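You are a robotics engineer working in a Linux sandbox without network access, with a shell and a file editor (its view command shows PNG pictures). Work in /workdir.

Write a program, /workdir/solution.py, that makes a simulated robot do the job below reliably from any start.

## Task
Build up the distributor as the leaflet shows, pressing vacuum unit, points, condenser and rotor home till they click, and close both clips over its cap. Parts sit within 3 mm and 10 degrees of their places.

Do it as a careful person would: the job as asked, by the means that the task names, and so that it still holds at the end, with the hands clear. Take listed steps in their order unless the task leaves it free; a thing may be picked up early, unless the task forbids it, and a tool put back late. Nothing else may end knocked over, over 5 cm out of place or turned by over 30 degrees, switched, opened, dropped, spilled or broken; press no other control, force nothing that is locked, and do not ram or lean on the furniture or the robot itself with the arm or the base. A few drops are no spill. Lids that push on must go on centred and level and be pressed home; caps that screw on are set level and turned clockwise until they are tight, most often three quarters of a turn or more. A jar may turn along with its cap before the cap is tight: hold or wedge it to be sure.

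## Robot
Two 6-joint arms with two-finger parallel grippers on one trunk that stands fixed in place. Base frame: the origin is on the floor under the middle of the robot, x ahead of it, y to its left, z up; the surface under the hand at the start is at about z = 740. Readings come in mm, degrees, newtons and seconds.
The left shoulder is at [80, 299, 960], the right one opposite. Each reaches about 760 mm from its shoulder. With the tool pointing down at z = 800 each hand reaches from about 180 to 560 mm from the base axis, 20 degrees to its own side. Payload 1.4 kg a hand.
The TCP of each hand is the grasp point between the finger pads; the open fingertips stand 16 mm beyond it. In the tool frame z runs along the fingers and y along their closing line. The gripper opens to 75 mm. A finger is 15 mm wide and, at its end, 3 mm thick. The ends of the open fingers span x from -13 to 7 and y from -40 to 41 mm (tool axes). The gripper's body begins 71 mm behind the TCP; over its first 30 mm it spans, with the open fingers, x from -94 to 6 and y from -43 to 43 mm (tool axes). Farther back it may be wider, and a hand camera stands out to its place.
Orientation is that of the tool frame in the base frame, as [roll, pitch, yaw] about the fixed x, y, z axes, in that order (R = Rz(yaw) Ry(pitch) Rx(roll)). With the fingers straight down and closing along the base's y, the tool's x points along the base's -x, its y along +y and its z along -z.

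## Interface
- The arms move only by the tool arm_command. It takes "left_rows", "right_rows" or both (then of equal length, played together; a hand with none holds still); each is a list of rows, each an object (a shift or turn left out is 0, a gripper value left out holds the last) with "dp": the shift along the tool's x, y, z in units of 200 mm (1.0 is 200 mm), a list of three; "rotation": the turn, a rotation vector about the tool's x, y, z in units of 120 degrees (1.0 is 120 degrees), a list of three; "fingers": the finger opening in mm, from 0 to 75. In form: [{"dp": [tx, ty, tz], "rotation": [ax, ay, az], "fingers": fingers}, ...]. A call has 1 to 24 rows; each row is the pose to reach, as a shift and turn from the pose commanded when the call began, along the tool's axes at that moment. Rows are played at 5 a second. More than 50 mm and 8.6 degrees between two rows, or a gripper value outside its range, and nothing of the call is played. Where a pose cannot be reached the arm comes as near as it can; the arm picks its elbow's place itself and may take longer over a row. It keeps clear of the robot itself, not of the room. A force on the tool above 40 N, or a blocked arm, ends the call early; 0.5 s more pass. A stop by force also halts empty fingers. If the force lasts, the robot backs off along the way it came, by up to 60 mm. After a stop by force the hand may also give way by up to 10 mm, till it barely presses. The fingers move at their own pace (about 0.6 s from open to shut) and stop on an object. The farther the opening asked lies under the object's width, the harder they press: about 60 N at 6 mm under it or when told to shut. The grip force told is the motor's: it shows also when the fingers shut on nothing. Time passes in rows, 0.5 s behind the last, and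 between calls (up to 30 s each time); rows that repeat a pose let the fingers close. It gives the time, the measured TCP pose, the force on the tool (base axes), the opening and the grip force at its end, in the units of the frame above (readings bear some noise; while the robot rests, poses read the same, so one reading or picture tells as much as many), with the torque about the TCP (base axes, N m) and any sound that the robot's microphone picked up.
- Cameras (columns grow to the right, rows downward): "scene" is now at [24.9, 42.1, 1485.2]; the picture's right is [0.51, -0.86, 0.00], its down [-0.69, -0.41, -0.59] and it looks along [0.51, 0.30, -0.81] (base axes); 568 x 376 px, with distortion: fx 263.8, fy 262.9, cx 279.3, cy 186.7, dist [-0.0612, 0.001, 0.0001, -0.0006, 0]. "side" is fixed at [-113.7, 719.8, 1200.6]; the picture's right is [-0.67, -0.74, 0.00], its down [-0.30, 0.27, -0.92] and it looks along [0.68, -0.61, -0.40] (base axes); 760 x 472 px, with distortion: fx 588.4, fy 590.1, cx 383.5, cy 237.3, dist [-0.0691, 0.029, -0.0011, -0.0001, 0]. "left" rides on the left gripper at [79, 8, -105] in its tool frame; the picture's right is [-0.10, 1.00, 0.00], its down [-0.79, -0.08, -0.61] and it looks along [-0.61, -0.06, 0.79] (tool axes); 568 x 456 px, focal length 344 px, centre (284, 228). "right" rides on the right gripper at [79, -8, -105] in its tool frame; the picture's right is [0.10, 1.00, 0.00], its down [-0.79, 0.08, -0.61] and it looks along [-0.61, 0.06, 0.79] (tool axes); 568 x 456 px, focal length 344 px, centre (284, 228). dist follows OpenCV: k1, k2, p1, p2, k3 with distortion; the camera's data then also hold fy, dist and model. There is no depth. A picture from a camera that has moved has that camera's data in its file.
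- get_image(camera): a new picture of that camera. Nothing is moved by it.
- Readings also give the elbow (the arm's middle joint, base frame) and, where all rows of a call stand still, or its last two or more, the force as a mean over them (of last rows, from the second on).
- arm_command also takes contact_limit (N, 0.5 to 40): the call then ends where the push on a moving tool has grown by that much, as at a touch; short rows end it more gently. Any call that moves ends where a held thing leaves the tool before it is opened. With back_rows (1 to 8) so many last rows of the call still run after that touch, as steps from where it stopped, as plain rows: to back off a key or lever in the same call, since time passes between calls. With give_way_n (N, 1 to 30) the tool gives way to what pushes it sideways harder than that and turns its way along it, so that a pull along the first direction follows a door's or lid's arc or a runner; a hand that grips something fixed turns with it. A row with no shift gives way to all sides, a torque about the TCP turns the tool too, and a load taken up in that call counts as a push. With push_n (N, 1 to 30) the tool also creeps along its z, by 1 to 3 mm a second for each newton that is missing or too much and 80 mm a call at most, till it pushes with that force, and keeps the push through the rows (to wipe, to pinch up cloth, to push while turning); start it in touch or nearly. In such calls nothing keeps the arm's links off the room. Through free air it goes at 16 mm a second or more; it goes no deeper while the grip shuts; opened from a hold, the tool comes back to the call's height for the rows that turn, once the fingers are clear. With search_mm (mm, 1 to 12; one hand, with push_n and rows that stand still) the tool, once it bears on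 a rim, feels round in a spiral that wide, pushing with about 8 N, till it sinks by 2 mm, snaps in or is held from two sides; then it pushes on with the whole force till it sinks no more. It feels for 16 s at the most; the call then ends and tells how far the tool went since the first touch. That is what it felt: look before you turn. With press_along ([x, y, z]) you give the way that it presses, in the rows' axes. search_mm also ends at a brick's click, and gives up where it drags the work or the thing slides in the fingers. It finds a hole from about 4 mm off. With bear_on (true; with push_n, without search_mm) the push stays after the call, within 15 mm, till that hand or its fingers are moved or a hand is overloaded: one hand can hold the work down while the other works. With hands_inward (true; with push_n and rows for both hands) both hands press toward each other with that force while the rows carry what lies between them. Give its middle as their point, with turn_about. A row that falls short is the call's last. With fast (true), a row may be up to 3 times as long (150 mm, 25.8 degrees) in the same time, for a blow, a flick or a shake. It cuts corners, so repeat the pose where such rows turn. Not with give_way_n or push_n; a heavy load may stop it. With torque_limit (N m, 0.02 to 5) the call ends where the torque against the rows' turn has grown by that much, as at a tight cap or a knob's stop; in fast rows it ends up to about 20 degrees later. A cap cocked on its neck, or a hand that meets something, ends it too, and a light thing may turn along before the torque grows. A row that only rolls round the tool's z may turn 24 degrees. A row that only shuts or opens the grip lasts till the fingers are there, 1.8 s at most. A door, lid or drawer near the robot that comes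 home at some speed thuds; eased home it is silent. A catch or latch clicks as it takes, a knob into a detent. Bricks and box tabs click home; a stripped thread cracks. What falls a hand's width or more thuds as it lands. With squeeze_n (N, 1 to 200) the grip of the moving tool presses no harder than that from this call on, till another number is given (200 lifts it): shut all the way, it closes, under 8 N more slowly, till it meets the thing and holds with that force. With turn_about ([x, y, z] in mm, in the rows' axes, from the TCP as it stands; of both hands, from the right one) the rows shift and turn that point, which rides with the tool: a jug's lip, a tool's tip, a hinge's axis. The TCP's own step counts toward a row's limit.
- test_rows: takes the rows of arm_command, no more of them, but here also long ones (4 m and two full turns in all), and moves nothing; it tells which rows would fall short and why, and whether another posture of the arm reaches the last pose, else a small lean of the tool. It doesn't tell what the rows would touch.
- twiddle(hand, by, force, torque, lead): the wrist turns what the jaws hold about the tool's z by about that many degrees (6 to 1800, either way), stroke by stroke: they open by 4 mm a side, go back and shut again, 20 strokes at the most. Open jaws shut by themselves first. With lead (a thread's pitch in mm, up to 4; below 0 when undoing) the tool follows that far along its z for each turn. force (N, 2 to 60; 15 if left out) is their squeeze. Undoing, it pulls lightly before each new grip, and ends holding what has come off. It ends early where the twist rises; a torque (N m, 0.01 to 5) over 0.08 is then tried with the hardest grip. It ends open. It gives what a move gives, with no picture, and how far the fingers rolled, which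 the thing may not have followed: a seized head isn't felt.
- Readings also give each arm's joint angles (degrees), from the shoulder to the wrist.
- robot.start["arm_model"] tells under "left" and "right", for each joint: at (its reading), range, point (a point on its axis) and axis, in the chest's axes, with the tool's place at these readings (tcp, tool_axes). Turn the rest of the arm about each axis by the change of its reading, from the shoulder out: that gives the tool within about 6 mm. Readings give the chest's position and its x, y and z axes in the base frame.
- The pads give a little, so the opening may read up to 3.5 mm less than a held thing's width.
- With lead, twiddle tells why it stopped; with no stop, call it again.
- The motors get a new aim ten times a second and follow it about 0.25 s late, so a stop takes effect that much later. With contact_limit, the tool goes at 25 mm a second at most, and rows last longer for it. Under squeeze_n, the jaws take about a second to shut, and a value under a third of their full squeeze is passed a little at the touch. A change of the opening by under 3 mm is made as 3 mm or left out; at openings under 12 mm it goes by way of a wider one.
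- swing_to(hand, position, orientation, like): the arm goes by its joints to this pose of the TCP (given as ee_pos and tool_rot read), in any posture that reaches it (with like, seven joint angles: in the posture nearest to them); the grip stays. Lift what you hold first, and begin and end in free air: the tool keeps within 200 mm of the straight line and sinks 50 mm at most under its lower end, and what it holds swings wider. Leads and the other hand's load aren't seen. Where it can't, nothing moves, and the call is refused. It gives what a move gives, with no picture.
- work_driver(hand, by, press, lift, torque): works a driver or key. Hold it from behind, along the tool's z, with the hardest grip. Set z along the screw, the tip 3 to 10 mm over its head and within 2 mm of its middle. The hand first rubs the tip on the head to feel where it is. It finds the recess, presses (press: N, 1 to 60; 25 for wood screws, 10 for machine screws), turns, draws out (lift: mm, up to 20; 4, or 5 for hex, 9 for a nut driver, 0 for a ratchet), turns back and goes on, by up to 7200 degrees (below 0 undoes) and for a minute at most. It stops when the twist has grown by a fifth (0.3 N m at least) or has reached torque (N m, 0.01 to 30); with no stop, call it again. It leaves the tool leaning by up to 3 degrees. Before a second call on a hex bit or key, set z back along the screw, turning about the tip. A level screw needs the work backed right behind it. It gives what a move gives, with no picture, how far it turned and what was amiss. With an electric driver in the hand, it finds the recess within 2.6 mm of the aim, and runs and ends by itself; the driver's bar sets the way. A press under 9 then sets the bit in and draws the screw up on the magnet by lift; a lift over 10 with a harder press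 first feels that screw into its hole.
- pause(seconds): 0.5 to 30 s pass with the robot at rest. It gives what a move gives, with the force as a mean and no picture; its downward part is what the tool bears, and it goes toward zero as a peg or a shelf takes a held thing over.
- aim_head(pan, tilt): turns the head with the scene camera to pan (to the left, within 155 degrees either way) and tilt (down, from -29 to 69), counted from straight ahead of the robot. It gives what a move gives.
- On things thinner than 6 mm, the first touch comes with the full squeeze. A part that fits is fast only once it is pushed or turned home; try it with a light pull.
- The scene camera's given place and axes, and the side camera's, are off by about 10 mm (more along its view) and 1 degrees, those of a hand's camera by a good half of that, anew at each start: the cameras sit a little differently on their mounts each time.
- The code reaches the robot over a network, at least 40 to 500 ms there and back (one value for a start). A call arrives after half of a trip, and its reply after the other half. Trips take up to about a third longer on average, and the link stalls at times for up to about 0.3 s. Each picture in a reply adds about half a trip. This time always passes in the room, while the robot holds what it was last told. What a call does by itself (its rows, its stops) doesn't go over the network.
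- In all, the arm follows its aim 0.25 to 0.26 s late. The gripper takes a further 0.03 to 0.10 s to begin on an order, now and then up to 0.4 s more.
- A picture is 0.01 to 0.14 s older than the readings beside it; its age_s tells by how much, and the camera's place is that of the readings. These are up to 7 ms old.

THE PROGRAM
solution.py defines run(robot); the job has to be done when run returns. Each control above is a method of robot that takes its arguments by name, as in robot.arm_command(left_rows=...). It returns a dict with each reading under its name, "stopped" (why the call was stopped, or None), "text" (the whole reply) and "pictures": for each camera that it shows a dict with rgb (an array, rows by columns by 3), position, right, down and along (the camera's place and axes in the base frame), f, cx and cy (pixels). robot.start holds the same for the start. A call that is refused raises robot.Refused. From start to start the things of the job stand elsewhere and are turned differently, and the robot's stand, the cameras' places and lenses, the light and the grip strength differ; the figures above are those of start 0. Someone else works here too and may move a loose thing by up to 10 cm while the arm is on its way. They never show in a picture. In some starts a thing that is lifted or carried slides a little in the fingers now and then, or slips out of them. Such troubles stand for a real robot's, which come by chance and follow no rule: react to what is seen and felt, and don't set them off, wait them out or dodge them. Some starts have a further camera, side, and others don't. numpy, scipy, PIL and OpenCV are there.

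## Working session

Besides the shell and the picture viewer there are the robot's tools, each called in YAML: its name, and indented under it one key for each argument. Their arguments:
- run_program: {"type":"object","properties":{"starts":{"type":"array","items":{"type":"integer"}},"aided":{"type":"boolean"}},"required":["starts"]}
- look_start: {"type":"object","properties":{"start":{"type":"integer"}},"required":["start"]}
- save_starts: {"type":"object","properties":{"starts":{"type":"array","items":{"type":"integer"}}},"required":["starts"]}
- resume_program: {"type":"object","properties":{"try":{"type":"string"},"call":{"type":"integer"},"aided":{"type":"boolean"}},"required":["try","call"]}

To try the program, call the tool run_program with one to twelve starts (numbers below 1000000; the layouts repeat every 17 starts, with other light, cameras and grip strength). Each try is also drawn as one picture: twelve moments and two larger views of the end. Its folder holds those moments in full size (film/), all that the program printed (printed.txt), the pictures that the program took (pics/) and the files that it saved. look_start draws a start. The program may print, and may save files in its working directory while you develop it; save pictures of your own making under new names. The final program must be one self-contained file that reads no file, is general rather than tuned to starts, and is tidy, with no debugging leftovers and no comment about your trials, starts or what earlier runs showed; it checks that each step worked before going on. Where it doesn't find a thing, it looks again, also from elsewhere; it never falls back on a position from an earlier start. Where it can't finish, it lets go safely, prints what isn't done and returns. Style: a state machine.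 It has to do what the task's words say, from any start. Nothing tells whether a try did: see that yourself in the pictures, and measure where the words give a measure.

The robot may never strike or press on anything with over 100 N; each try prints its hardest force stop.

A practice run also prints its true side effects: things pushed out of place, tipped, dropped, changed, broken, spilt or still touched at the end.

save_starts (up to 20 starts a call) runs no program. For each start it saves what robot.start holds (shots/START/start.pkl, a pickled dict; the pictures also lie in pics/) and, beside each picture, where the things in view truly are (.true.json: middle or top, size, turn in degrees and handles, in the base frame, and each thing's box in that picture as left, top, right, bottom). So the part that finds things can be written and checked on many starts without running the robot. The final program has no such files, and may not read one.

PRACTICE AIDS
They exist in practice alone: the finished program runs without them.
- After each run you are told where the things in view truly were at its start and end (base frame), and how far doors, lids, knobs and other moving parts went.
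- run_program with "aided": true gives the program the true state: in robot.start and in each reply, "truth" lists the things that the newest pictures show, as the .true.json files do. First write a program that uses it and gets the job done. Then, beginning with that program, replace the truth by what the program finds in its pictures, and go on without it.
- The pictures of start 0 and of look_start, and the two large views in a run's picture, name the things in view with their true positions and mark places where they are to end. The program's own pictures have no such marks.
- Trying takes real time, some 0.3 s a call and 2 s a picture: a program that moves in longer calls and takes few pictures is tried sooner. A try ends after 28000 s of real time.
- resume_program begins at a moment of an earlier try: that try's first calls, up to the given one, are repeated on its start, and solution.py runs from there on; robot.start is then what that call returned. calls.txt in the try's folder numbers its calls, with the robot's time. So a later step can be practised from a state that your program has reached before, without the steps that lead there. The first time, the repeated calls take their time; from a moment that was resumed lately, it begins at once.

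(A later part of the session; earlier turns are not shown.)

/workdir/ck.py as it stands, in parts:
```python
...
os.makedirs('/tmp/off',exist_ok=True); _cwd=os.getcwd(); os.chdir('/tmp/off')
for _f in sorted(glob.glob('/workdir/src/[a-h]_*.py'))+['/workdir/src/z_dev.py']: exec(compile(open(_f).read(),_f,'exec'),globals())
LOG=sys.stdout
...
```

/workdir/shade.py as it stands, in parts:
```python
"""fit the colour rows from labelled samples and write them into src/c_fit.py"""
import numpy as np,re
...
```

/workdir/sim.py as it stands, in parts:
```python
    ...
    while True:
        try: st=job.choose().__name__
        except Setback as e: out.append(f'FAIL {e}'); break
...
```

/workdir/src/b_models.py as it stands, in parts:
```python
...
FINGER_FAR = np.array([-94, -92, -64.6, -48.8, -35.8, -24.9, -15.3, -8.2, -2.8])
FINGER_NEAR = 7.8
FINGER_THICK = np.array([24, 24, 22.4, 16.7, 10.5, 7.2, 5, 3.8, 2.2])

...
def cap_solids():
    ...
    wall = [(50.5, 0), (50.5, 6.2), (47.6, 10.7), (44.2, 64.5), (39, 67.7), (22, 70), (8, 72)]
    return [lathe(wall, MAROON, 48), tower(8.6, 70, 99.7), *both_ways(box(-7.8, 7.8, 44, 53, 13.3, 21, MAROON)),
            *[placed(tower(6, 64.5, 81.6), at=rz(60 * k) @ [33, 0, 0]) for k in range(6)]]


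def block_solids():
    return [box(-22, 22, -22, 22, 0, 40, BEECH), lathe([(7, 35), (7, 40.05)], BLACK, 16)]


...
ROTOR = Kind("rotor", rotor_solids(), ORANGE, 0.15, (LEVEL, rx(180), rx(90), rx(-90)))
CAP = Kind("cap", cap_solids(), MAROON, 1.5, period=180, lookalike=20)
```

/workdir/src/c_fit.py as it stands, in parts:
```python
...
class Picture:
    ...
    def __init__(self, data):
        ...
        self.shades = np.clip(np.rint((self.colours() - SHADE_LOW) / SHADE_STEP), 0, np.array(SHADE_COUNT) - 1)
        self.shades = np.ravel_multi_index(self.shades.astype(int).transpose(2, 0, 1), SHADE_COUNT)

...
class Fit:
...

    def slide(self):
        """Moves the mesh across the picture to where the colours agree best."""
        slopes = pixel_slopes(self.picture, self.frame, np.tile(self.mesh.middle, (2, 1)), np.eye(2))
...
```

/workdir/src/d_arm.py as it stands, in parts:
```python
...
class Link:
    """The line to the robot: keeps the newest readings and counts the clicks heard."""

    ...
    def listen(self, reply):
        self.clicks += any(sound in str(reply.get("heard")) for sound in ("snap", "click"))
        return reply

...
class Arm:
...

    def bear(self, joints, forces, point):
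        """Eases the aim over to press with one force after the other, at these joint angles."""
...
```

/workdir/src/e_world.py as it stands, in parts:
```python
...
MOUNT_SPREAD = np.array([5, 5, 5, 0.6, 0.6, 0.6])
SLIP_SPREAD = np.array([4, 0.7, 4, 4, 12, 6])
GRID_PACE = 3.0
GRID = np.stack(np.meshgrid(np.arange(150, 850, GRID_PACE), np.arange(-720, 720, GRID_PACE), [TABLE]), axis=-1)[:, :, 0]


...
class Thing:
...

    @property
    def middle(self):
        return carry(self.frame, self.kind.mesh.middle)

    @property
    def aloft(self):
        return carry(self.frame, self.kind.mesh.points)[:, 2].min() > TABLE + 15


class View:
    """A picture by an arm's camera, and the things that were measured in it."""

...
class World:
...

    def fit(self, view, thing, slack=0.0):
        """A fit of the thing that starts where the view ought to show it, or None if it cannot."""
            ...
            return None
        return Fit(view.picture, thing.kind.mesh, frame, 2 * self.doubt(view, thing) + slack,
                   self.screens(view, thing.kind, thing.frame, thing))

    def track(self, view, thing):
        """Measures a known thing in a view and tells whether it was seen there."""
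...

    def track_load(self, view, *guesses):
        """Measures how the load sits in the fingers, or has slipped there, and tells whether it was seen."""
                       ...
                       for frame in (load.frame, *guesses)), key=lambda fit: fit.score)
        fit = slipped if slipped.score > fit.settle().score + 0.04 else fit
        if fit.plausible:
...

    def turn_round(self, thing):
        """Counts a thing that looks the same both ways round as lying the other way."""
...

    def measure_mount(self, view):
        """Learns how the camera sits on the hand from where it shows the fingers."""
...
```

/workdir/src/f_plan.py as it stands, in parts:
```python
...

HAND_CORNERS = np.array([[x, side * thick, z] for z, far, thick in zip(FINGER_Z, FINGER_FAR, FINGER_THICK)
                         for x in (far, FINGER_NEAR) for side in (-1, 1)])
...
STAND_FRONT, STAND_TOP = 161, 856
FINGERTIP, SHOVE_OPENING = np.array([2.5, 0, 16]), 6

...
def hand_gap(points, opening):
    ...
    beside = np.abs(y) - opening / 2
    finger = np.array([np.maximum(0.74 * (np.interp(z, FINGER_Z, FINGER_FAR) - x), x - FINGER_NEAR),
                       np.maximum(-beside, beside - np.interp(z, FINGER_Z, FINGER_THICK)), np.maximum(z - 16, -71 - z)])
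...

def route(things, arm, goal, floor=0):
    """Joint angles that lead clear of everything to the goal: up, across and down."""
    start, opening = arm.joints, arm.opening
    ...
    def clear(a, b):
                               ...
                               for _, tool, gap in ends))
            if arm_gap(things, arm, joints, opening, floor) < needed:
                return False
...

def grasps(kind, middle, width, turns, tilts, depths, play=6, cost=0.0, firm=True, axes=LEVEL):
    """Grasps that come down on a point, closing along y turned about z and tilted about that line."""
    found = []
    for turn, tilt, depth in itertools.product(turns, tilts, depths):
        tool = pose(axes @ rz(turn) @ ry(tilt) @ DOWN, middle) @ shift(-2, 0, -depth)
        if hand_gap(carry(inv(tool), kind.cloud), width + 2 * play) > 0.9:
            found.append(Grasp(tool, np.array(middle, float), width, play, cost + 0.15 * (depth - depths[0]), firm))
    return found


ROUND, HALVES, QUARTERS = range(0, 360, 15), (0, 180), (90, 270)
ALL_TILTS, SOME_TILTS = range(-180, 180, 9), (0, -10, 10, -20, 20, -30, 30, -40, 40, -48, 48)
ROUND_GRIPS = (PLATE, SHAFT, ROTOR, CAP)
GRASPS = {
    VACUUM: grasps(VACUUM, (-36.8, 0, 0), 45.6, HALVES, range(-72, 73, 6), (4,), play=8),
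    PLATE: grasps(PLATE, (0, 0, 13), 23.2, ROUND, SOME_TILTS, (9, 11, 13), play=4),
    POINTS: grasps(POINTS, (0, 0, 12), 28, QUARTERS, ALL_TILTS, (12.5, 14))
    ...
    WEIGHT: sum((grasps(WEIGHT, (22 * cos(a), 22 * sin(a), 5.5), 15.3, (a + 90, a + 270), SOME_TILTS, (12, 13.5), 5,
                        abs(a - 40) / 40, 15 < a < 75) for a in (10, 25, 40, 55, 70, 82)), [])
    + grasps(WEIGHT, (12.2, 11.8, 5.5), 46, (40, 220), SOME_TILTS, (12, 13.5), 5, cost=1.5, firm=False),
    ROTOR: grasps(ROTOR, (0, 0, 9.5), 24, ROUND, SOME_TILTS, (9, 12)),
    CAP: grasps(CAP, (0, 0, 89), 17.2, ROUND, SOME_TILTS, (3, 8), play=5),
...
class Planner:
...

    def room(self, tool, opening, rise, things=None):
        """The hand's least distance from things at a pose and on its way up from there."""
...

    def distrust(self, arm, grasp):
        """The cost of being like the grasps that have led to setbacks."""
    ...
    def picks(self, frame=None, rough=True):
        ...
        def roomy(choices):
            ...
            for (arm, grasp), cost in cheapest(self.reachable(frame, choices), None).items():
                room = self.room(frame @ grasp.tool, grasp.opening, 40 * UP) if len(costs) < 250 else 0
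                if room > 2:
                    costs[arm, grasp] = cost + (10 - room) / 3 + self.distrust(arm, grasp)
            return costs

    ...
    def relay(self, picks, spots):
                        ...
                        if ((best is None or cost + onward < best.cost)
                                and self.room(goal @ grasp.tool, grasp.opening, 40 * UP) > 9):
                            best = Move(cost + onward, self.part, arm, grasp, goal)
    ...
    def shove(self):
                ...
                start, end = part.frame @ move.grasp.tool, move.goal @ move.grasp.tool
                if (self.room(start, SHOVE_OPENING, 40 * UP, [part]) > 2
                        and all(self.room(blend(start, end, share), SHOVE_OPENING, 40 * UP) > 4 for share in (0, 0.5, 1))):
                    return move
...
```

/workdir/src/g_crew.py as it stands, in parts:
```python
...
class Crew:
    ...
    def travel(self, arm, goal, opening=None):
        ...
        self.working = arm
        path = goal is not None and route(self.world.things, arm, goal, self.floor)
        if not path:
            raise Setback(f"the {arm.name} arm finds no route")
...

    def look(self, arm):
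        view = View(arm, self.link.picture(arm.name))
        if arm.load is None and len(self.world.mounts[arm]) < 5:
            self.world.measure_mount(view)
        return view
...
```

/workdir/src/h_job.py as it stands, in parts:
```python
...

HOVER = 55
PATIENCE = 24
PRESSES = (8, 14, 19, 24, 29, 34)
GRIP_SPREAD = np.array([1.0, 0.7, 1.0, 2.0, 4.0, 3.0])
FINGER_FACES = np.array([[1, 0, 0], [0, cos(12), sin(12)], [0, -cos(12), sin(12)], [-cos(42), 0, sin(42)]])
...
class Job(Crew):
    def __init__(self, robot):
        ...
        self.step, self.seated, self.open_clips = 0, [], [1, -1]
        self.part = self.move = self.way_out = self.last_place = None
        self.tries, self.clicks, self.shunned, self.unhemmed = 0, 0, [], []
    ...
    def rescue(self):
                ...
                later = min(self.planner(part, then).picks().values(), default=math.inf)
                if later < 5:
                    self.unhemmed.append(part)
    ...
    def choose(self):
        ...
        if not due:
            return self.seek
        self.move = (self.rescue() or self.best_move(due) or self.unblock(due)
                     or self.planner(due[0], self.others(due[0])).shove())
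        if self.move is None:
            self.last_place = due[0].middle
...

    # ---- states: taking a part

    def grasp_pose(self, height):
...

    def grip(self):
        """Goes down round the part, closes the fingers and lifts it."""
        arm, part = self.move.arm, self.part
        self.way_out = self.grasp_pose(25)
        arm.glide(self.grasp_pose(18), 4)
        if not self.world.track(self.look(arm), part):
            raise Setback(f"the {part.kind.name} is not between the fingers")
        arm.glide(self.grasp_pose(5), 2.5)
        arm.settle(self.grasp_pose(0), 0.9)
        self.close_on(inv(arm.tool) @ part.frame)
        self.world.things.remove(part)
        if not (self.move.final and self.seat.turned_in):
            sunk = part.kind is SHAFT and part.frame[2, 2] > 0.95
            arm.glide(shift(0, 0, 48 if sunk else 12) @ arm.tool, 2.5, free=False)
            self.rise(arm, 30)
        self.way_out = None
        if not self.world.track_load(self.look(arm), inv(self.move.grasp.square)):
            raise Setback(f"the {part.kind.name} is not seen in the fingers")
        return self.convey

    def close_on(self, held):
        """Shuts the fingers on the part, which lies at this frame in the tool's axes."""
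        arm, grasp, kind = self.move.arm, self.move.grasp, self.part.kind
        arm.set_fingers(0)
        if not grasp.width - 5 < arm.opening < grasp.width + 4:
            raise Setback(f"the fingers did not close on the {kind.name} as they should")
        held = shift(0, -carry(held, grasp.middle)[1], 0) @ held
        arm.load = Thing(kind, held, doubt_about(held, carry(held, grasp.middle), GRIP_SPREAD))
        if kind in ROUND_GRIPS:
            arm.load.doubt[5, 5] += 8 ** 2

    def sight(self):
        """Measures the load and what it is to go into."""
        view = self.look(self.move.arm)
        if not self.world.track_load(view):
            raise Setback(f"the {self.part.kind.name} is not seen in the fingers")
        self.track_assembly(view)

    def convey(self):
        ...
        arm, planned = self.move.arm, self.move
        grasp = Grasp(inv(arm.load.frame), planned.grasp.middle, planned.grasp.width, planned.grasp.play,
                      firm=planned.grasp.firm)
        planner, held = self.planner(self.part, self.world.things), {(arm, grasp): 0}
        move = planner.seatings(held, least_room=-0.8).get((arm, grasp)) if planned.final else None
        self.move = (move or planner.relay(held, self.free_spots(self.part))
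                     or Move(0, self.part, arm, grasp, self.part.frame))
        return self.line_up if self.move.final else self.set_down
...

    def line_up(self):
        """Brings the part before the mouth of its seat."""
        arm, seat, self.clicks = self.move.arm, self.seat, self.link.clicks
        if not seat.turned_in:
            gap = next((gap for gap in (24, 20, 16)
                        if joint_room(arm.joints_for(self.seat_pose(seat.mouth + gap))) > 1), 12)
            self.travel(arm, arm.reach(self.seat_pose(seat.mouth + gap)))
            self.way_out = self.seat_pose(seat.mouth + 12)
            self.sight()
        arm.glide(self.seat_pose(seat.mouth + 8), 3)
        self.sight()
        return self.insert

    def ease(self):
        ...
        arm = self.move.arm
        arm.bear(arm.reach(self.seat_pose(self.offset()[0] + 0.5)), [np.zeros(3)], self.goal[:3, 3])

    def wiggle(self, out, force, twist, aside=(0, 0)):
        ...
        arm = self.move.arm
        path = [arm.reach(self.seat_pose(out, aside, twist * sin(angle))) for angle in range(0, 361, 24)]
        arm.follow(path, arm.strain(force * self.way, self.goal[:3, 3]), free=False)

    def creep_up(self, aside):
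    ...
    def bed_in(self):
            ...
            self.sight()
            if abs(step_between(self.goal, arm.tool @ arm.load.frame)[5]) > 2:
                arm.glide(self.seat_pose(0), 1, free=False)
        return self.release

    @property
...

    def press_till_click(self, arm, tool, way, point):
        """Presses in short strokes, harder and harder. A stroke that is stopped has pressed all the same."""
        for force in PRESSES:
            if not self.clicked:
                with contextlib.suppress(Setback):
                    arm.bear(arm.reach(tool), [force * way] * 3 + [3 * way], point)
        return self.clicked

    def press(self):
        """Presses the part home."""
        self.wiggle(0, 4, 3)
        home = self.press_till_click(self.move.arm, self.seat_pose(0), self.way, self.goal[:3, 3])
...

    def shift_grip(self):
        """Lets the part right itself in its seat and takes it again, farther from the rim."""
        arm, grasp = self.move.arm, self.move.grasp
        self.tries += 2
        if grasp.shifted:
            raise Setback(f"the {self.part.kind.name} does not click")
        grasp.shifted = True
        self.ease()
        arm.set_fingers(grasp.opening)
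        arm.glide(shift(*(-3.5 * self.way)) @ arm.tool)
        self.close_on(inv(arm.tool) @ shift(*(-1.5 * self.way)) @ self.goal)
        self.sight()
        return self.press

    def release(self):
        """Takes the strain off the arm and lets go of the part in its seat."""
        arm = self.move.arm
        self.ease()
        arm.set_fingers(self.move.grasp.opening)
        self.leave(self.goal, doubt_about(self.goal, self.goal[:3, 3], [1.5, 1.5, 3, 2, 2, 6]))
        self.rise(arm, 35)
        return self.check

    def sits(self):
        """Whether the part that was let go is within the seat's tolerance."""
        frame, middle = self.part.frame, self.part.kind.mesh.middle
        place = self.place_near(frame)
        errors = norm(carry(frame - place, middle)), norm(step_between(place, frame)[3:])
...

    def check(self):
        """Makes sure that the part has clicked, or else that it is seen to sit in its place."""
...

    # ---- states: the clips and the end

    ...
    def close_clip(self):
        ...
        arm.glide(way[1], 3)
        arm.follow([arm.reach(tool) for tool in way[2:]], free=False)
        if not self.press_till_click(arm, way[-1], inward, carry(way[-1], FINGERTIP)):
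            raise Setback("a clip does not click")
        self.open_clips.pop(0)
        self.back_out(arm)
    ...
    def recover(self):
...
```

```bash
cd /workdir && cp -r src src_bak2 && cat > p1.py <<'E'
from ed import *
# --- models
sub('b_models.py','FINGER_NEAR = 7.8\n','FINGER_REACH = np.array([-96, -96, -91, -56.5, -38.3, -27.5, -17.6, -10.2, -5.6])\nFINGER_NEAR = 7.8\n')
sub('b_models.py','''    return [lathe(wall, MAROON, 48), tower(8.6, 70, 99.7), *both_ways(box(-7.8, 7.8, 44, 53, 13.3, 21, MAROON)),
            *[placed(tower(6, 64.5, 81.6), at=rz(60 * k) @ [33, 0, 0]) for k in range(6)]]
''','''    return [lathe(wall, MAROON, 48), tower(8.6, 70, 99.7),
            *[placed(tower(6, 64.5, 81.6), at=rz(60 * k) @ [33, 0, 0]) for k in range(6)]]


def lug_solids():
    return both_ways(box(-7.8, 7.8, 44, 53, 13.3, 21, MAROON))
''')
sub('b_models.py','CAP = Kind("cap", cap_solids(), MAROON, 1.5, period=180, lookalike=20)','CAP = Kind("cap", cap_solids() + lug_solids(), MAROON, 1.5, period=180, lookalike=20)\nBARE_CAP, LUGS = Mesh(*cap_solids()), Mesh(*lug_solids())')
# --- fit
sub('c_fit.py','''        self.shades = np.ravel_multi_index(self.shades.astype(int).transpose(2, 0, 1), SHADE_COUNT)''','''        self.shades = np.ravel_multi_index(self.shades.astype(int).transpose(2, 0, 1), SHADE_COUNT).astype(np.int32)''')
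sub('c_fit.py','''    def slide(self):
        """Moves the mesh''','''    def beats(self, other):
        """Whether this fit is clearly better than another and clearly elsewhere."""
        apart = np.linalg.norm(carry(self.frame - other.frame, self.mesh.points), axis=1).max()
        return self.score > other.score + 0.04 and (apart > 1.5 or not other.plausible)

    def slide(self):
        """Moves the mesh''')
# --- arm
sub('d_arm.py','''    """The line to the robot: keeps the newest readings and counts the clicks heard."""''','''    """The line to the robot: keeps the newest readings and counts the clicks heard, less the pops."""''')
sub('d_arm.py','''        self.clicks += any(sound in str(reply.get("heard")) for sound in ("snap", "click"))
''','''        heard = str(reply.get("heard"))
        self.clicks += heard.count("snap") + heard.count("click") - heard.count("pop")
''')
between('d_arm.py','    def bear(self','    def go(','''    def bear(self, stages, point):
        """Eases the aim from stage to stage, each of them joint angles and a force to press with at a point."""
        aims = [self.aim]
        for joints, force in stages:
            strain = self.strain(force, point)
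            aim = joints + strain + np.clip(2 * strain, self.lead[1], self.lead[0]) + self.burden()
            aims += list(np.linspace(aims[-1], aim, min(math.ceil(np.abs(aim - aims[-1]).max() / 0.8), 6) + 2)[1:])
        self.play(aims[1:])

''')
# --- world
sub('e_world.py','SLIP_SPREAD = np.array([4, 0.7, 4, 4, 12, 6])\n','SLIP_SPREAD = np.array([4, 0.7, 4, 4, 12, 6])\nSNUG_SPREAD = np.array([0.4, 0.4, 0.2, 0.25, 0.25, 2.5])\nASKEW_SPREAD = np.array([2, 2, 3, 3, 3, 6])\n')
sub('e_world.py','''class View:''','''def near_place(kind, place, spread):
    return Thing(kind, place, doubt_about(place, place[:3, 3], spread))


class View:''')
between('e_world.py','    def track(self','    def track_load','''    def measure(self, view, thing):
        """The fit of a thing that a view shows about where it ought to be, or None."""
        fit = self.fit(view, thing)
        return fit if fit and fit.slide().shown >= 0.12 and fit.settle().plausible else None

    def track(self, view, thing):
        """Measures a known thing in a view and tells whether it was seen there."""
        fit = self.measure(view, thing)
        if fit:
            self.record(view, thing, fit)
        return fit is not None

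    def track_seated(self, view, old, place):
        """Replaces a thing by what a view shows of it, if anything: snug in its place or clearly askew."""
        self.things.remove(old)
        things = [near_place(old.kind, place, spread) for spread in (SNUG_SPREAD, ASKEW_SPREAD)]
        snug, askew = (self.measure(view, thing) for thing in things)
        thing, fit = (things[1], askew) if askew and (not snug or askew.beats(snug)) else (things[0], snug)
        self.things.append(thing if fit else old)
        if fit:
            self.record(view, thing, fit)
        return self.things[-1]

''')
sub('e_world.py','''fit = slipped if slipped.score > fit.settle().score + 0.04 else fit''','''fit = slipped if slipped.beats(fit.settle()) else fit''')
between('e_world.py','    def turn_round','    def measure_mount','''    def orient(self, view, cap):
        """Replaces the cap by one that is turned as its lugs show, or returns None if they are not clear."""
        frame, supports = inv(view.camera) @ cap.frame, []
        others = [(BARE_CAP, frame)] + self.screens(view, CAP, cap.frame, cap)
        for turn in (0, 60, 120):
            outline = Outline(view.picture, LUGS, frame @ pose(rz(turn)), others, 1.5)
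            if len(outline.pixels) < 8:
                return None
            _, trust = match_edges(*edge_peaks(view.picture, outline, 3), np.zeros(len(outline.pixels)), 1)
            supports.append(trust @ outline.length / (outline.length.sum() + 10))
        if max(supports) < max(0.3, np.median(supports) + 0.17):
            return None
        frame = cap.frame @ pose(rz(60 * np.argmax(supports)))
        self.things.remove(cap)
        self.things.append(Thing(CAP, frame, resting_doubt(CAP, frame, 2, 2)))
        return self.things[-1]

''')
sub('e_world.py','''    def fit(self, view, thing, slack=0.0):''','''    def fit(self, view, thing):''')
sub('e_world.py','''2 * self.doubt(view, thing) + slack,''','''2 * self.doubt(view, thing),''')
# --- plan
sub('f_plan.py','zip(FINGER_Z, FINGER_FAR, FINGER_THICK)','zip(FINGER_Z, FINGER_REACH, FINGER_THICK)')
sub('f_plan.py','np.interp(z, FINGER_Z, FINGER_FAR)','np.interp(z, FINGER_Z, FINGER_REACH)')
sub('f_plan.py','FINGERTIP, SHOVE_OPENING = np.array([2.5, 0, 16]), 6','FINGERTIP, SHOVE_OPENING, HOVER = np.array([2.5, 0, 16]), 6, 55')
sub('h_job.py','HOVER = 55\n','')
sub('f_plan.py','''def route(things, arm, goal, floor=0):
    """Joint angles that lead clear of everything to the goal: up, across and down."""''','''def route(things, arm, goal, floor=0, care=1.0):
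    """Joint angles that lead clear of everything to the goal: up, across and down."""''')
sub('f_plan.py','''            if arm_gap(things, arm, joints, opening, floor) < needed:''','''            if arm_gap(things, arm, joints, opening, floor) < min(needed, care * needed):''')
sub('g_crew.py','''        path = goal is not None and route(self.world.things, arm, goal, self.floor)
''','''        paths = (route(self.world.things, arm, goal, self.floor, care) for care in (1, 0.6, 0.3, 0.1))
        path = goal is not None and next(filter(None, paths), None)
''')
sub('g_crew.py','''    def look(self, arm):
''','''    def look(self, arm):
        for old in self.world.views if not self.floor else []:
            old.picture = old.cover = None
''')
between('f_plan.py','def grasps(kind','ROUND, HALVES','''def grasps(kind, middle, width, turns, tilts, depths, play=6, cost=0.0, firm=True, axes=LEVEL):
    """Grasps that come down on a point, closing along y turned about z and tilted about that line."""
    found = []
    for turn, tilt, depth in itertools.product(turns, tilts, depths):
        tool = pose(axes @ rz(turn) @ ry(tilt) @ DOWN, middle) @ shift(-2, 0, -depth)
        points = carry(inv(tool), kind.cloud)
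        beside = points[np.abs(points[:, 1]) > width / 2 + 0.5]
        if hand_gap(points, width + 2 * play) > 0.9 and (kind is not ROTOR or not len(beside)
                                                         or hand_gap(beside, width) > 4):
            found.append(Grasp(tool, np.array(middle, float), width, play, cost + 0.15 * (depth - depths[0]), firm))
    return found


''')
sub('f_plan.py','''    PLATE: grasps(PLATE, (0, 0, 13), 23.2, ROUND, SOME_TILTS, (9, 11, 13), play=4),''','''    PLATE: grasps(PLATE, (0, 0, 13), 23.2, range(0, 360, 45), SOME_TILTS, (9, 11, 13), play=4),''')
sub('f_plan.py','''    ROTOR: grasps(ROTOR, (0, 0, 9.5), 24, ROUND, SOME_TILTS, (9, 12)),''','''    ROTOR: grasps(ROTOR, (0, 0, 9.5), 24, range(0, 360, 30), SOME_TILTS, (9, 12)),''')
sub('f_plan.py','abs(a - 40) / 40, 15 < a < 75)','((a - 42) / 24) ** 2, 15 < a < 75)')
between('f_plan.py','    def room(self','    def distrust','''    def room(self, tool, opening, rise=HOVER * UP, things=None):
        """The hand's least distance from things at a pose and on its way up from there."""
        gap = 10
        for share in (0, 0.2, 0.45, 0.7, 1):
            if gap > -1:
                gap = things_gap(self.others if things is None else things, shift(*(share * rise)) @ tool, opening, gap)
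        return gap

    def screened(self, arm, frame, grasp):
        """How much other things keep the camera from seeing a part that the hand comes down on, from 0 to 1."""
        eye = (frame @ grasp.tool @ arm.mount)[:3, 3] + 30 * UP
        return 1 - points_gap(self.others, np.linspace(carry(frame, grasp.middle), eye, 14)[2:], 12) / 12

''')
sub('f_plan.py','''                room = self.room(frame @ grasp.tool, grasp.opening, 40 * UP) if len(costs) < 250 else 0
                if room > 2:
                    costs[arm, grasp] = cost + (10 - room) / 3 + self.distrust(arm, grasp)
''','''                room = self.room(frame @ grasp.tool, grasp.opening) if len(costs) < 200 else 0
                if room > 2:
                    costs[arm, grasp] = (cost + (10 - room) ** 2 / 12 + 4 * self.screened(arm, frame, grasp)
                                         + self.distrust(arm, grasp))
''')
sub('f_plan.py','self.room(goal @ grasp.tool, grasp.opening, 40 * UP) > 9','self.room(goal @ grasp.tool, grasp.opening) > 9')
sub('f_plan.py','self.room(start, SHOVE_OPENING, 40 * UP, [part]) > 2','self.room(start, SHOVE_OPENING, things=[part]) > 2')
sub('f_plan.py','self.room(blend(start, end, share), SHOVE_OPENING, 40 * UP) > 4','self.room(blend(start, end, share), SHOVE_OPENING) > 4')
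# --- job
sub('h_job.py','PRESSES = (8, 14, 19, 24, 29, 34)\n','''PRESSES = [(8, 0, 0), (14, 0, 0), (19, 0, 0), (24, 0, 0), (24, 0, 3), (24, 0, -3), (29, 0, 0), (29, 2, 0), (29, -2, 0),
           (34, 0, 0), (34, 0, 4), (34, 0, -4)]
''')
sub('h_job.py','GRIP_SPREAD = np.array([1.0, 0.7, 1.0, 2.0, 4.0, 3.0])','GRIP_SPREAD = np.array([0.9, 0.7, 0.9, 1.0, 0.7, 1.5])')
sub('h_job.py','self.part = self.move = self.way_out = self.last_place = None','self.part = self.move = self.way_out = self.last_place = self.oriented = None')
sub('h_job.py','if later < 5:','if later < 3.5:')
sub('h_job.py','''            return self.seek
        self.move =''','''            return self.seek
        if self.seat.kind is CAP and due[0] is not self.oriented:
            return self.orient
        self.move =''')
sub('h_job.py','''    # ---- states: taking a part
''','''    def orient(self):
        """Looks at the cap from the side, as only its lugs tell how it is turned."""
        cap = self.world.find(CAP)[0]
        for distance in (260, 300, 260, 340):
            view = self.look_at(cap.middle, distance)
            if view:
                self.last_place, cap = cap.middle, self.world.find_again(view, cap)
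                if cap is None:
                    raise Setback("the cap is no longer where it was")
                self.oriented = self.world.orient(view, cap)
                if self.oriented:
                    return self.choose
        self.oriented = cap
        return self.choose

    # ---- states: taking a part
''')
between('h_job.py','    def grip(self)','    def sight(self)','''    def grip(self):
        """Goes down round the part, closes the fingers and lifts it, unless it is in its seat already."""
        arm, part = self.move.arm, self.part
        self.way_out = self.grasp_pose(25)
        arm.glide(self.grasp_pose(18), 4)
        view = self.look(arm)
        if not self.world.track(view, part):
            raise Setback(f"the {part.kind.name} is not between the fingers")
        arm.glide(self.grasp_pose(5), 2.5)
        arm.settle(self.grasp_pose(0), 0.9)
        lying = inv(arm.tool) @ part.frame
        self.close_on(lying, self.world.doubt(view, part))
        self.world.things.remove(part)
        if not (self.move.final and self.docked):
            sunk = part.kind is SHAFT and part.frame[2, 2] > 0.95
            arm.glide(shift(0, 0, 48 if sunk else 12) @ arm.tool, 2.5, free=False)
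            self.rise(arm, 30)
        self.way_out = None
        turned = [arm.load.frame @ pose(rz(turn)) for turn in (-15, 15) if part.kind in TURN_IN_GRIP]
        if not self.world.track_load(self.look(arm), lying, *turned):
            raise Setback(f"the {part.kind.name} is not seen in the fingers")
        return self.convey

    def close_on(self, lying, doubt):
        """Shuts the fingers on the part, which lies at this frame in the tool's axes and is squared by them."""
        arm, grasp, kind = self.move.arm, self.move.grasp, self.part.kind
        arm.set_fingers(0)
        if not grasp.width - 3.5 < arm.opening < grasp.width + (2 if grasp.firm else 4):
            raise Setback(f"the fingers did not close on the {kind.name} as they should")
        middle, across = carry(lying, grasp.middle), lying[:3, :3] @ grasp.square[:3, 1]
        squaring = rotmat(unit(np.cross(across, (0, 1, 0))) * angle_between(across, (0, 1, 0)))
        held = pose(squaring, middle * [1, 0, 1]) @ shift(*-middle) @ lying
        arm.load = Thing(kind, held, doubt + doubt_about(held, middle * [1, 0, 1], GRIP_SPREAD))
        if kind in TURN_IN_GRIP:
            arm.load.doubt += doubt_about(np.eye(4), grasp.middle, [0, 0, 0, 0, 0, 6])

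''')
sub('f_plan.py','ROUND_GRIPS = (PLATE, SHAFT, ROTOR, CAP)\n','ROUND_GRIPS = (PLATE, SHAFT, ROTOR, CAP)\nTURN_IN_GRIP = (*ROUND_GRIPS, WEIGHT)\n')
sub('h_job.py','''        grasp = Grasp(inv(arm.load.frame), planned.grasp.middle, planned.grasp.width, planned.grasp.play,
                      firm=planned.grasp.firm)
''','''        grasp = Grasp(inv(arm.load.frame), planned.grasp.middle, planned.grasp.width, planned.grasp.play,
                      firm=planned.grasp.firm)
        if planned.final and self.docked:
            planned.grasp = grasp
            return self.line_up
''')
sub('h_job.py','''    def line_up(self):
        """Brings the part before the mouth of its seat."""
        arm, seat, self.clicks = self.move.arm, self.seat, self.link.clicks
        if not seat.turned_in:
''','''    @property
    def docked(self):
        """Whether the load is in the mouth of its seat."""
        out, off = self.offset()
        return -4 < out < self.seat.mouth + 2.5 and off < 4

    def line_up(self):
        """Brings the part before the mouth of its seat."""
        arm, seat, self.clicks = self.move.arm, self.seat, self.link.clicks
        if not self.docked:
''')
sub('h_job.py','''            self.way_out = self.seat_pose(seat.mouth + 12)
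            self.sight()
        arm.glide(self.seat_pose(seat.mouth + 8), 3)
''','''            self.sight()
        self.way_out = self.seat_pose(seat.mouth + 12)
        arm.glide(self.seat_pose(seat.mouth + 8), 3)
''')
sub('h_job.py','''        arm.bear(arm.reach(self.seat_pose(self.offset()[0] + 0.5)), [np.zeros(3)], self.goal[:3, 3])
''','''        joints = arm.joints_for(self.seat_pose(self.offset()[0] + 0.5) @ inv(arm.tweak))
        arm.bear([(arm.joints if joint_room(joints) < 0 else joints, np.zeros(3))], self.goal[:3, 3])
''')
sub('h_job.py','''        path = [arm.reach(self.seat_pose(out, aside, twist * sin(angle))) for angle in range(0, 361, 24)]
        arm.follow(path, arm.strain(force * self.way, self.goal[:3, 3]), free=False)
''','''        path = [arm.joints_for(self.seat_pose(out, aside, twist * sin(angle)) @ inv(arm.tweak))
                for angle in range(0, 361, 24)]
        path = [joints for joints in path if joint_room(joints) >= 0] or [arm.joints]
        arm.follow(path, arm.strain(force * self.way, self.goal[:3, 3]), free=False)
''')
sub('h_job.py','''[5]) > 2:
                arm.glide(self.seat_pose(0), 1, free=False)
''','''[5]) > 2:
                with contextlib.suppress(Setback):
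                    arm.glide(self.seat_pose(0), 1, free=False)
''')
between('h_job.py','    def press_till_click','    def press(self)','''    def press_till_click(self, arm, tool, way, point):
        """Presses in short strokes, harder and harder, and rocks a little. A stroke that is stopped counts."""
        for force, *rock in PRESSES:
            if not self.clicked:
                with contextlib.suppress(Setback):
                    level = arm.reach(tool)
                    rocked = arm.reach(pose(rotmat(tool[:3, :2] @ rock), point) @ shift(*-point) @ tool)
                    arm.bear([(level, force * way), (rocked, force * way), (level, force * way), (level, 3 * way)], point)
        return self.clicked

''')
between('h_job.py','    def shift_grip','    def sits','''    def shift_grip(self):
        """Lets the part right itself in its seat and takes it again, farther from the rim."""
        arm, grasp = self.move.arm, self.move.grasp
        self.tries += 2
        if grasp.shifted:
            raise Setback(f"the {self.part.kind.name} does not click")
        grasp.shifted = True
        self.ease()
        arm.set_fingers(grasp.opening)
        if self.clicked:
            return self.release
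        arm.glide(shift(*(-3 * self.way)) @ arm.tool)
        resting = near_place(self.part.kind, shift(*(-1.5 * self.way)) @ self.goal, [0.6, 0.6, 0.6, 1, 1, 1])
        self.close_on(inv(arm.tool) @ resting.frame, resting.doubt)
        self.sight()
        return self.press

    def release(self):
        """Takes the strain off the arm and lets go of the part in its seat."""
        arm = self.move.arm
        self.ease()
        arm.set_fingers(self.move.grasp.opening)
        self.leave(self.goal, doubt_about(self.goal, self.goal[:3, 3], ASKEW_SPREAD))
        self.rise(arm, 35)
        return self.check

''')
between('h_job.py','    def check(self)','    # ---- states: the clips','''    def inspect(self):
        """Looks at the part that was let go, from elsewhere too, till it is seen to sit right."""
        view = self.look(self.move.arm)
        for distance in (160, 200, 240, None):
            if view:
                self.track_assembly(view)
                self.part = self.world.track_seated(view, self.part, self.goal)
            if distance is None or self.part in self.world.marks and self.sits():
                break
            view = self.look_at(self.part.middle, distance + 2 * self.part.kind.mesh.radius)
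        if self.part not in self.world.marks:
            self.last_place = self.part.middle
            self.world.things.remove(self.part)
            raise Setback(f"the {self.part.kind.name} is not seen in its seat")

    def check(self):
        """Makes sure that the part has clicked, or else that it is seen to sit in its place."""
        kind = self.part.kind
        if not (self.seat.clicks and self.clicked):
            self.inspect()
            if self.seat.clicks or not self.sits():
                raise Setback(f"the {kind.name} does not sit right")
        self.tries, self.shunned = 0, []
        if self.step + 1 < len(SEATS) and SEATS[self.step + 1].turned_in:
            self.step += 1
            if not self.sits():
                return self.choose
        turn = step_between(self.place_near(self.part.frame), self.part.frame)[5]
        self.world.things.remove(self.part)
        self.seated.append(near_place(kind, self.base_frame(self.seat) @ self.seat.frames[0] @ pose(rz(turn)), SNUG_SPREAD))
        self.world.things.append(self.seated[-1])
        self.step += 1
        return self.choose

''')
sub('h_job.py','''        arm.follow([arm.reach(tool) for tool in way[2:]], free=False)
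''','''        arm.follow([arm.reach(tool) for tool in way[2:]], free=False)
        arm.glide(shift(*(-10 * inward)) @ way[-1], 2.5, free=False)
        arm.settle(shift(*(-5 * inward)) @ way[-1], 1.2)
        arm.glide(way[-1], 1, free=False)
''')
sub('h_job.py','''elif move.final and (self.seat.turned_in or self.way_out is not None and self.clicked):''','''elif move.final and (self.seat.turned_in or self.docked and self.clicked):''')
# dev
sub('z_dev.py','''def bear(s, joints, forces, point):
    try: _bear(s, joints, forces, point)
    finally: note('  push', round(norm(forces[0])), 'miss', (s.tool - s.tool_at(joints) @ s.tweak)[:3, 3].round(1), 'F', s.force, 'clicks', s.link.clicks)''','''def bear(s, stages, point):
    try: _bear(s, stages, point)
    finally: note('  push', round(norm(stages[0][1])), 'miss', (s.tool - s.tool_at(stages[0][0]) @ s.tweak)[:3, 3].round(1), 'F', s.force, 'clicks', s.link.clicks)''')
sub('z_dev.py','''next((k.name for k in KINDS.values() if k.mesh is m), None)''','''next((k.name for k in KINDS.values() if k.mesh is m), None)''')
E
python3 p1.py && sed -i 's/        try: st=job.choose().__name__/        job.oriented=w.find(CAP)[0] if w.find(CAP) else None\n        try: st=job.choose().__name__/' sim.py && python3 -c "
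from ck import *
print({k.name:len(v) for k,v in GRASPS.items()})
print(sorted({round(heading(g.tool[:3,1])-90)%360 for g in GRASPS[ROTOR]}))"; export OMP_NUM_THREADS=1; (python3 sim.py 0 1 2 3 4 5 6 7 8 > /tmp/s1 2>&1 & python3 sim.py 9 10 11 12 13 14 15 16 > /tmp/s2 2>&1; wait); cat /tmp/s1 /tmp/s2
```

```text
{'vacuum unit': 50, 'plate': 65, 'points': 560, 'condenser': 204, 'shaft': 577, 'weight': 188, 'rotor': 44, 'cap': 438}
[0, 180]
0 52s shaf:L-6/-5> vacu:L20/24(2) plat:L10/10(0) poin:L27/-39> poin:L-0/0(0) cond:L0/0(0) shaf:L18/-50(6) shaf:L10/10(1) weig:L20/20(3) weig:L24/24*r3> weig:L20/20(3) roto:R7/-7*> roto:L-0/0(0) cap:L-10/-10(3)
1 64s poin:L36/-30> vacu:L15/18(2) plat:L-17/-17*> plat:L0/0(0) poin:L0/0(0) cond:L9/9(1) shaf:L45/-20(5) shaf:L10/10(1) weig:L20/20(3) weig:R-21/-21*> weig:L-0/0(1) roto:L20/20(1) cap:R-0/-0> cap:L-10/-10(1)
2 18s weig:L0/0> vacu:R25/24(2) plat:L30/30(2) poin:L45/-21> poin:R9/9(0) cond:L27/27(3) shaf:R-25/40(7) shaf:R10/10(0) weig:R10/10(1) weig:R20/20(2) roto:R10/10(0) cap:R0/-0(0)
3 208s vacu:R23/24(2) plat:R-10/-10(1) poin:R45/45*> poin:R27/-39> poin:R-0/-0(0) cond:R45/45*> cond:R0/-0(0) cap:R-0/-0> shaf:R45/-20(4) shaf:R-0/0(0) weig:R10/10> weig:R0/-0(1) weig:R41/41*r5> weig:R0/-0(1) roto:R-10/-10> roto:R-0/-0(0) cap:R0/-0(0)
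4 13s vacu:L25/24(2) plat:L-0/0(1) poin:L27/-39> poin:L9/9(1) cond:L-0/-0> cond:R9/9(1) shaf:R-44/20(5) shaf:L-10/-10(1) weig:R20/20(2) weig:R20/20(2) roto:R-0/-0> roto:L20/20(1) cap:R30/30(6)
5 14s roto:L28/-28*> vacu:L25/24(2) plat:L10/10(1) poin:L18/18> poin:L27/-39> poin:L0/0(0) cond:L0/0(0) shaf:L45/-20(5) shaf:L10/10(1) weig:L20/20(3) weig:R-0/-0> weig:L10/10(1) roto:L-10/-10(0) cap:R30/30> cap:L-10/-10(2)
6 14s vacu:L31/30(3) plat:L-0/-0(0) poin:L45/-21r2> poin:L0/-0(0) cond:L0/-0(0) shaf:R-11/-11> shaf:L45/-20(5) shaf:L10/10(1) weig:L10/10(2) weig:L10/10(2) roto:L20/20r4(4) cap:L-10/-10(2)
7 15s vacu:L24/24(2) plat:L0/0(1) poin:L9/9> poin:L27/-39> poin:L0/0(0) cond:L20/20> cond:L0/0(0) shaf:L25/-40r6(7) shaf:L10/10(1) weig:L10/10(1) weig:R10/10> weig:L20/20(2) roto:L31/31*> roto:L0/0(0) cap:R40/40> cap:L-10/-10(1)
8 15s vacu:L-0/-0> vacu:L24/24(2) plat:L-0/0(0) poin:L27/-39> poin:L0/0(0) cond:L0/0(0) shaf:L17/-50(7) shaf:L-0/-0(0) weig:L-10/-10(2) weig:R20/20> weig:L0/-0(1) roto:R20/20(1) cap:R-10/-10(1)
9 17s vacu:L21/24(2) plat:L-28/28*r2> plat:L-0/-0(0) poin:L45/45> poin:L0/0> poin:L27/-39> poin:L0/-0(0) cond:L9/9(1) shaf:L-10/-10(1) shaf:L10/10(1) weig:L20/20(4) weig:L10/10(1) roto:R20/20> roto:L-10/-10(0) cap:L-0/0(2)
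10 20s weig:L0/0> vacu:L24/24(2) plat:L0/-0(1) poin:L27/-39> poin:L9/9(1) cond:L18/18(2) shaf:R-6/-5> shaf:L25/-40(6) shaf:L-10/-10(2) weig:L20/20(3) weig:L20/20r4(6) roto:L20/20(1) cap:R20/20> cap:L-10/-10(1)
11 14s vacu:L24/24(2) plat:L-0/0(0) poin:L27/-39> poin:L0/-0(0) cond:L0/0(0) shaf:L25/-5> shaf:L-45/20(5) shaf:L10/10(1) weig:L10/10(1) weig:L20/20(2) roto:L10/10(0) cap:R-10/-10> cap:L-0/0(1)
12 16s shaf:L16/15> vacu:L15/18(2) plat:L10/10(1) poin:L36/36> poin:L27/-39> poin:R-0/0(0) cond:L18/18(2) shaf:R35/-30(5) shaf:R0/-0(0) weig:R0/-0(5) weig:R10/10(1) roto:R-10/-10> roto:R0/0(0) cap:R-0/-0(0)
13 20s cap:L-0/-0> vacu:L25/24(2) plat:L10/10(0) poin:R27/27r5> poin:L27/-39> poin:L0/0(0) cond:L9/9(1) shaf:R17/-50(6) shaf:L10/10(0) weig:L20/20(5) weig:R10/10> weig:L-0/0(1) roto:R40/40(4) cap:L0/0(0)
14 197s vacu:R25/24(2) plat:R40/40> plat:R-0/-0(0) poin:R-18/48> poin:R-0/-0(0) cond:R-0/-0(0) shaf:R-21/-20> shaf:R-45/20(4) shaf:R-0/0(0) weig:R10/10(1) weig:R-10/-10> weig:R10/10(2) FAIL no way was found to seat the rotor
15 18s shaf:L27/25> vacu:L22/24(2) plat:L10/10(0) poin:L0/0> poin:L27/-39> poin:L0/-0(0) cond:L9/9(1) shaf:L45/-20(5) shaf:L10/10(1) weig:L0/0(1) weig:R-0/-0> weig:L20/20(2) roto:R10/10> roto:L10/10(0) cap:R-0/-0> cap:L0/0(0)
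16 18s vacu:L25/24(2) plat:L30/30> plat:L-0/0(0) poin:L27/-39> poin:L-0/-0(0) cond:L0/-0(0) shaf:L16/15> shaf:L5/5> shaf:L45/-20(5) shaf:L10/10(1) weig:L10/10(1) weig:L10/10(3) roto:L10/10(0) cap:R-10/-10> cap:L0/0(0)
```

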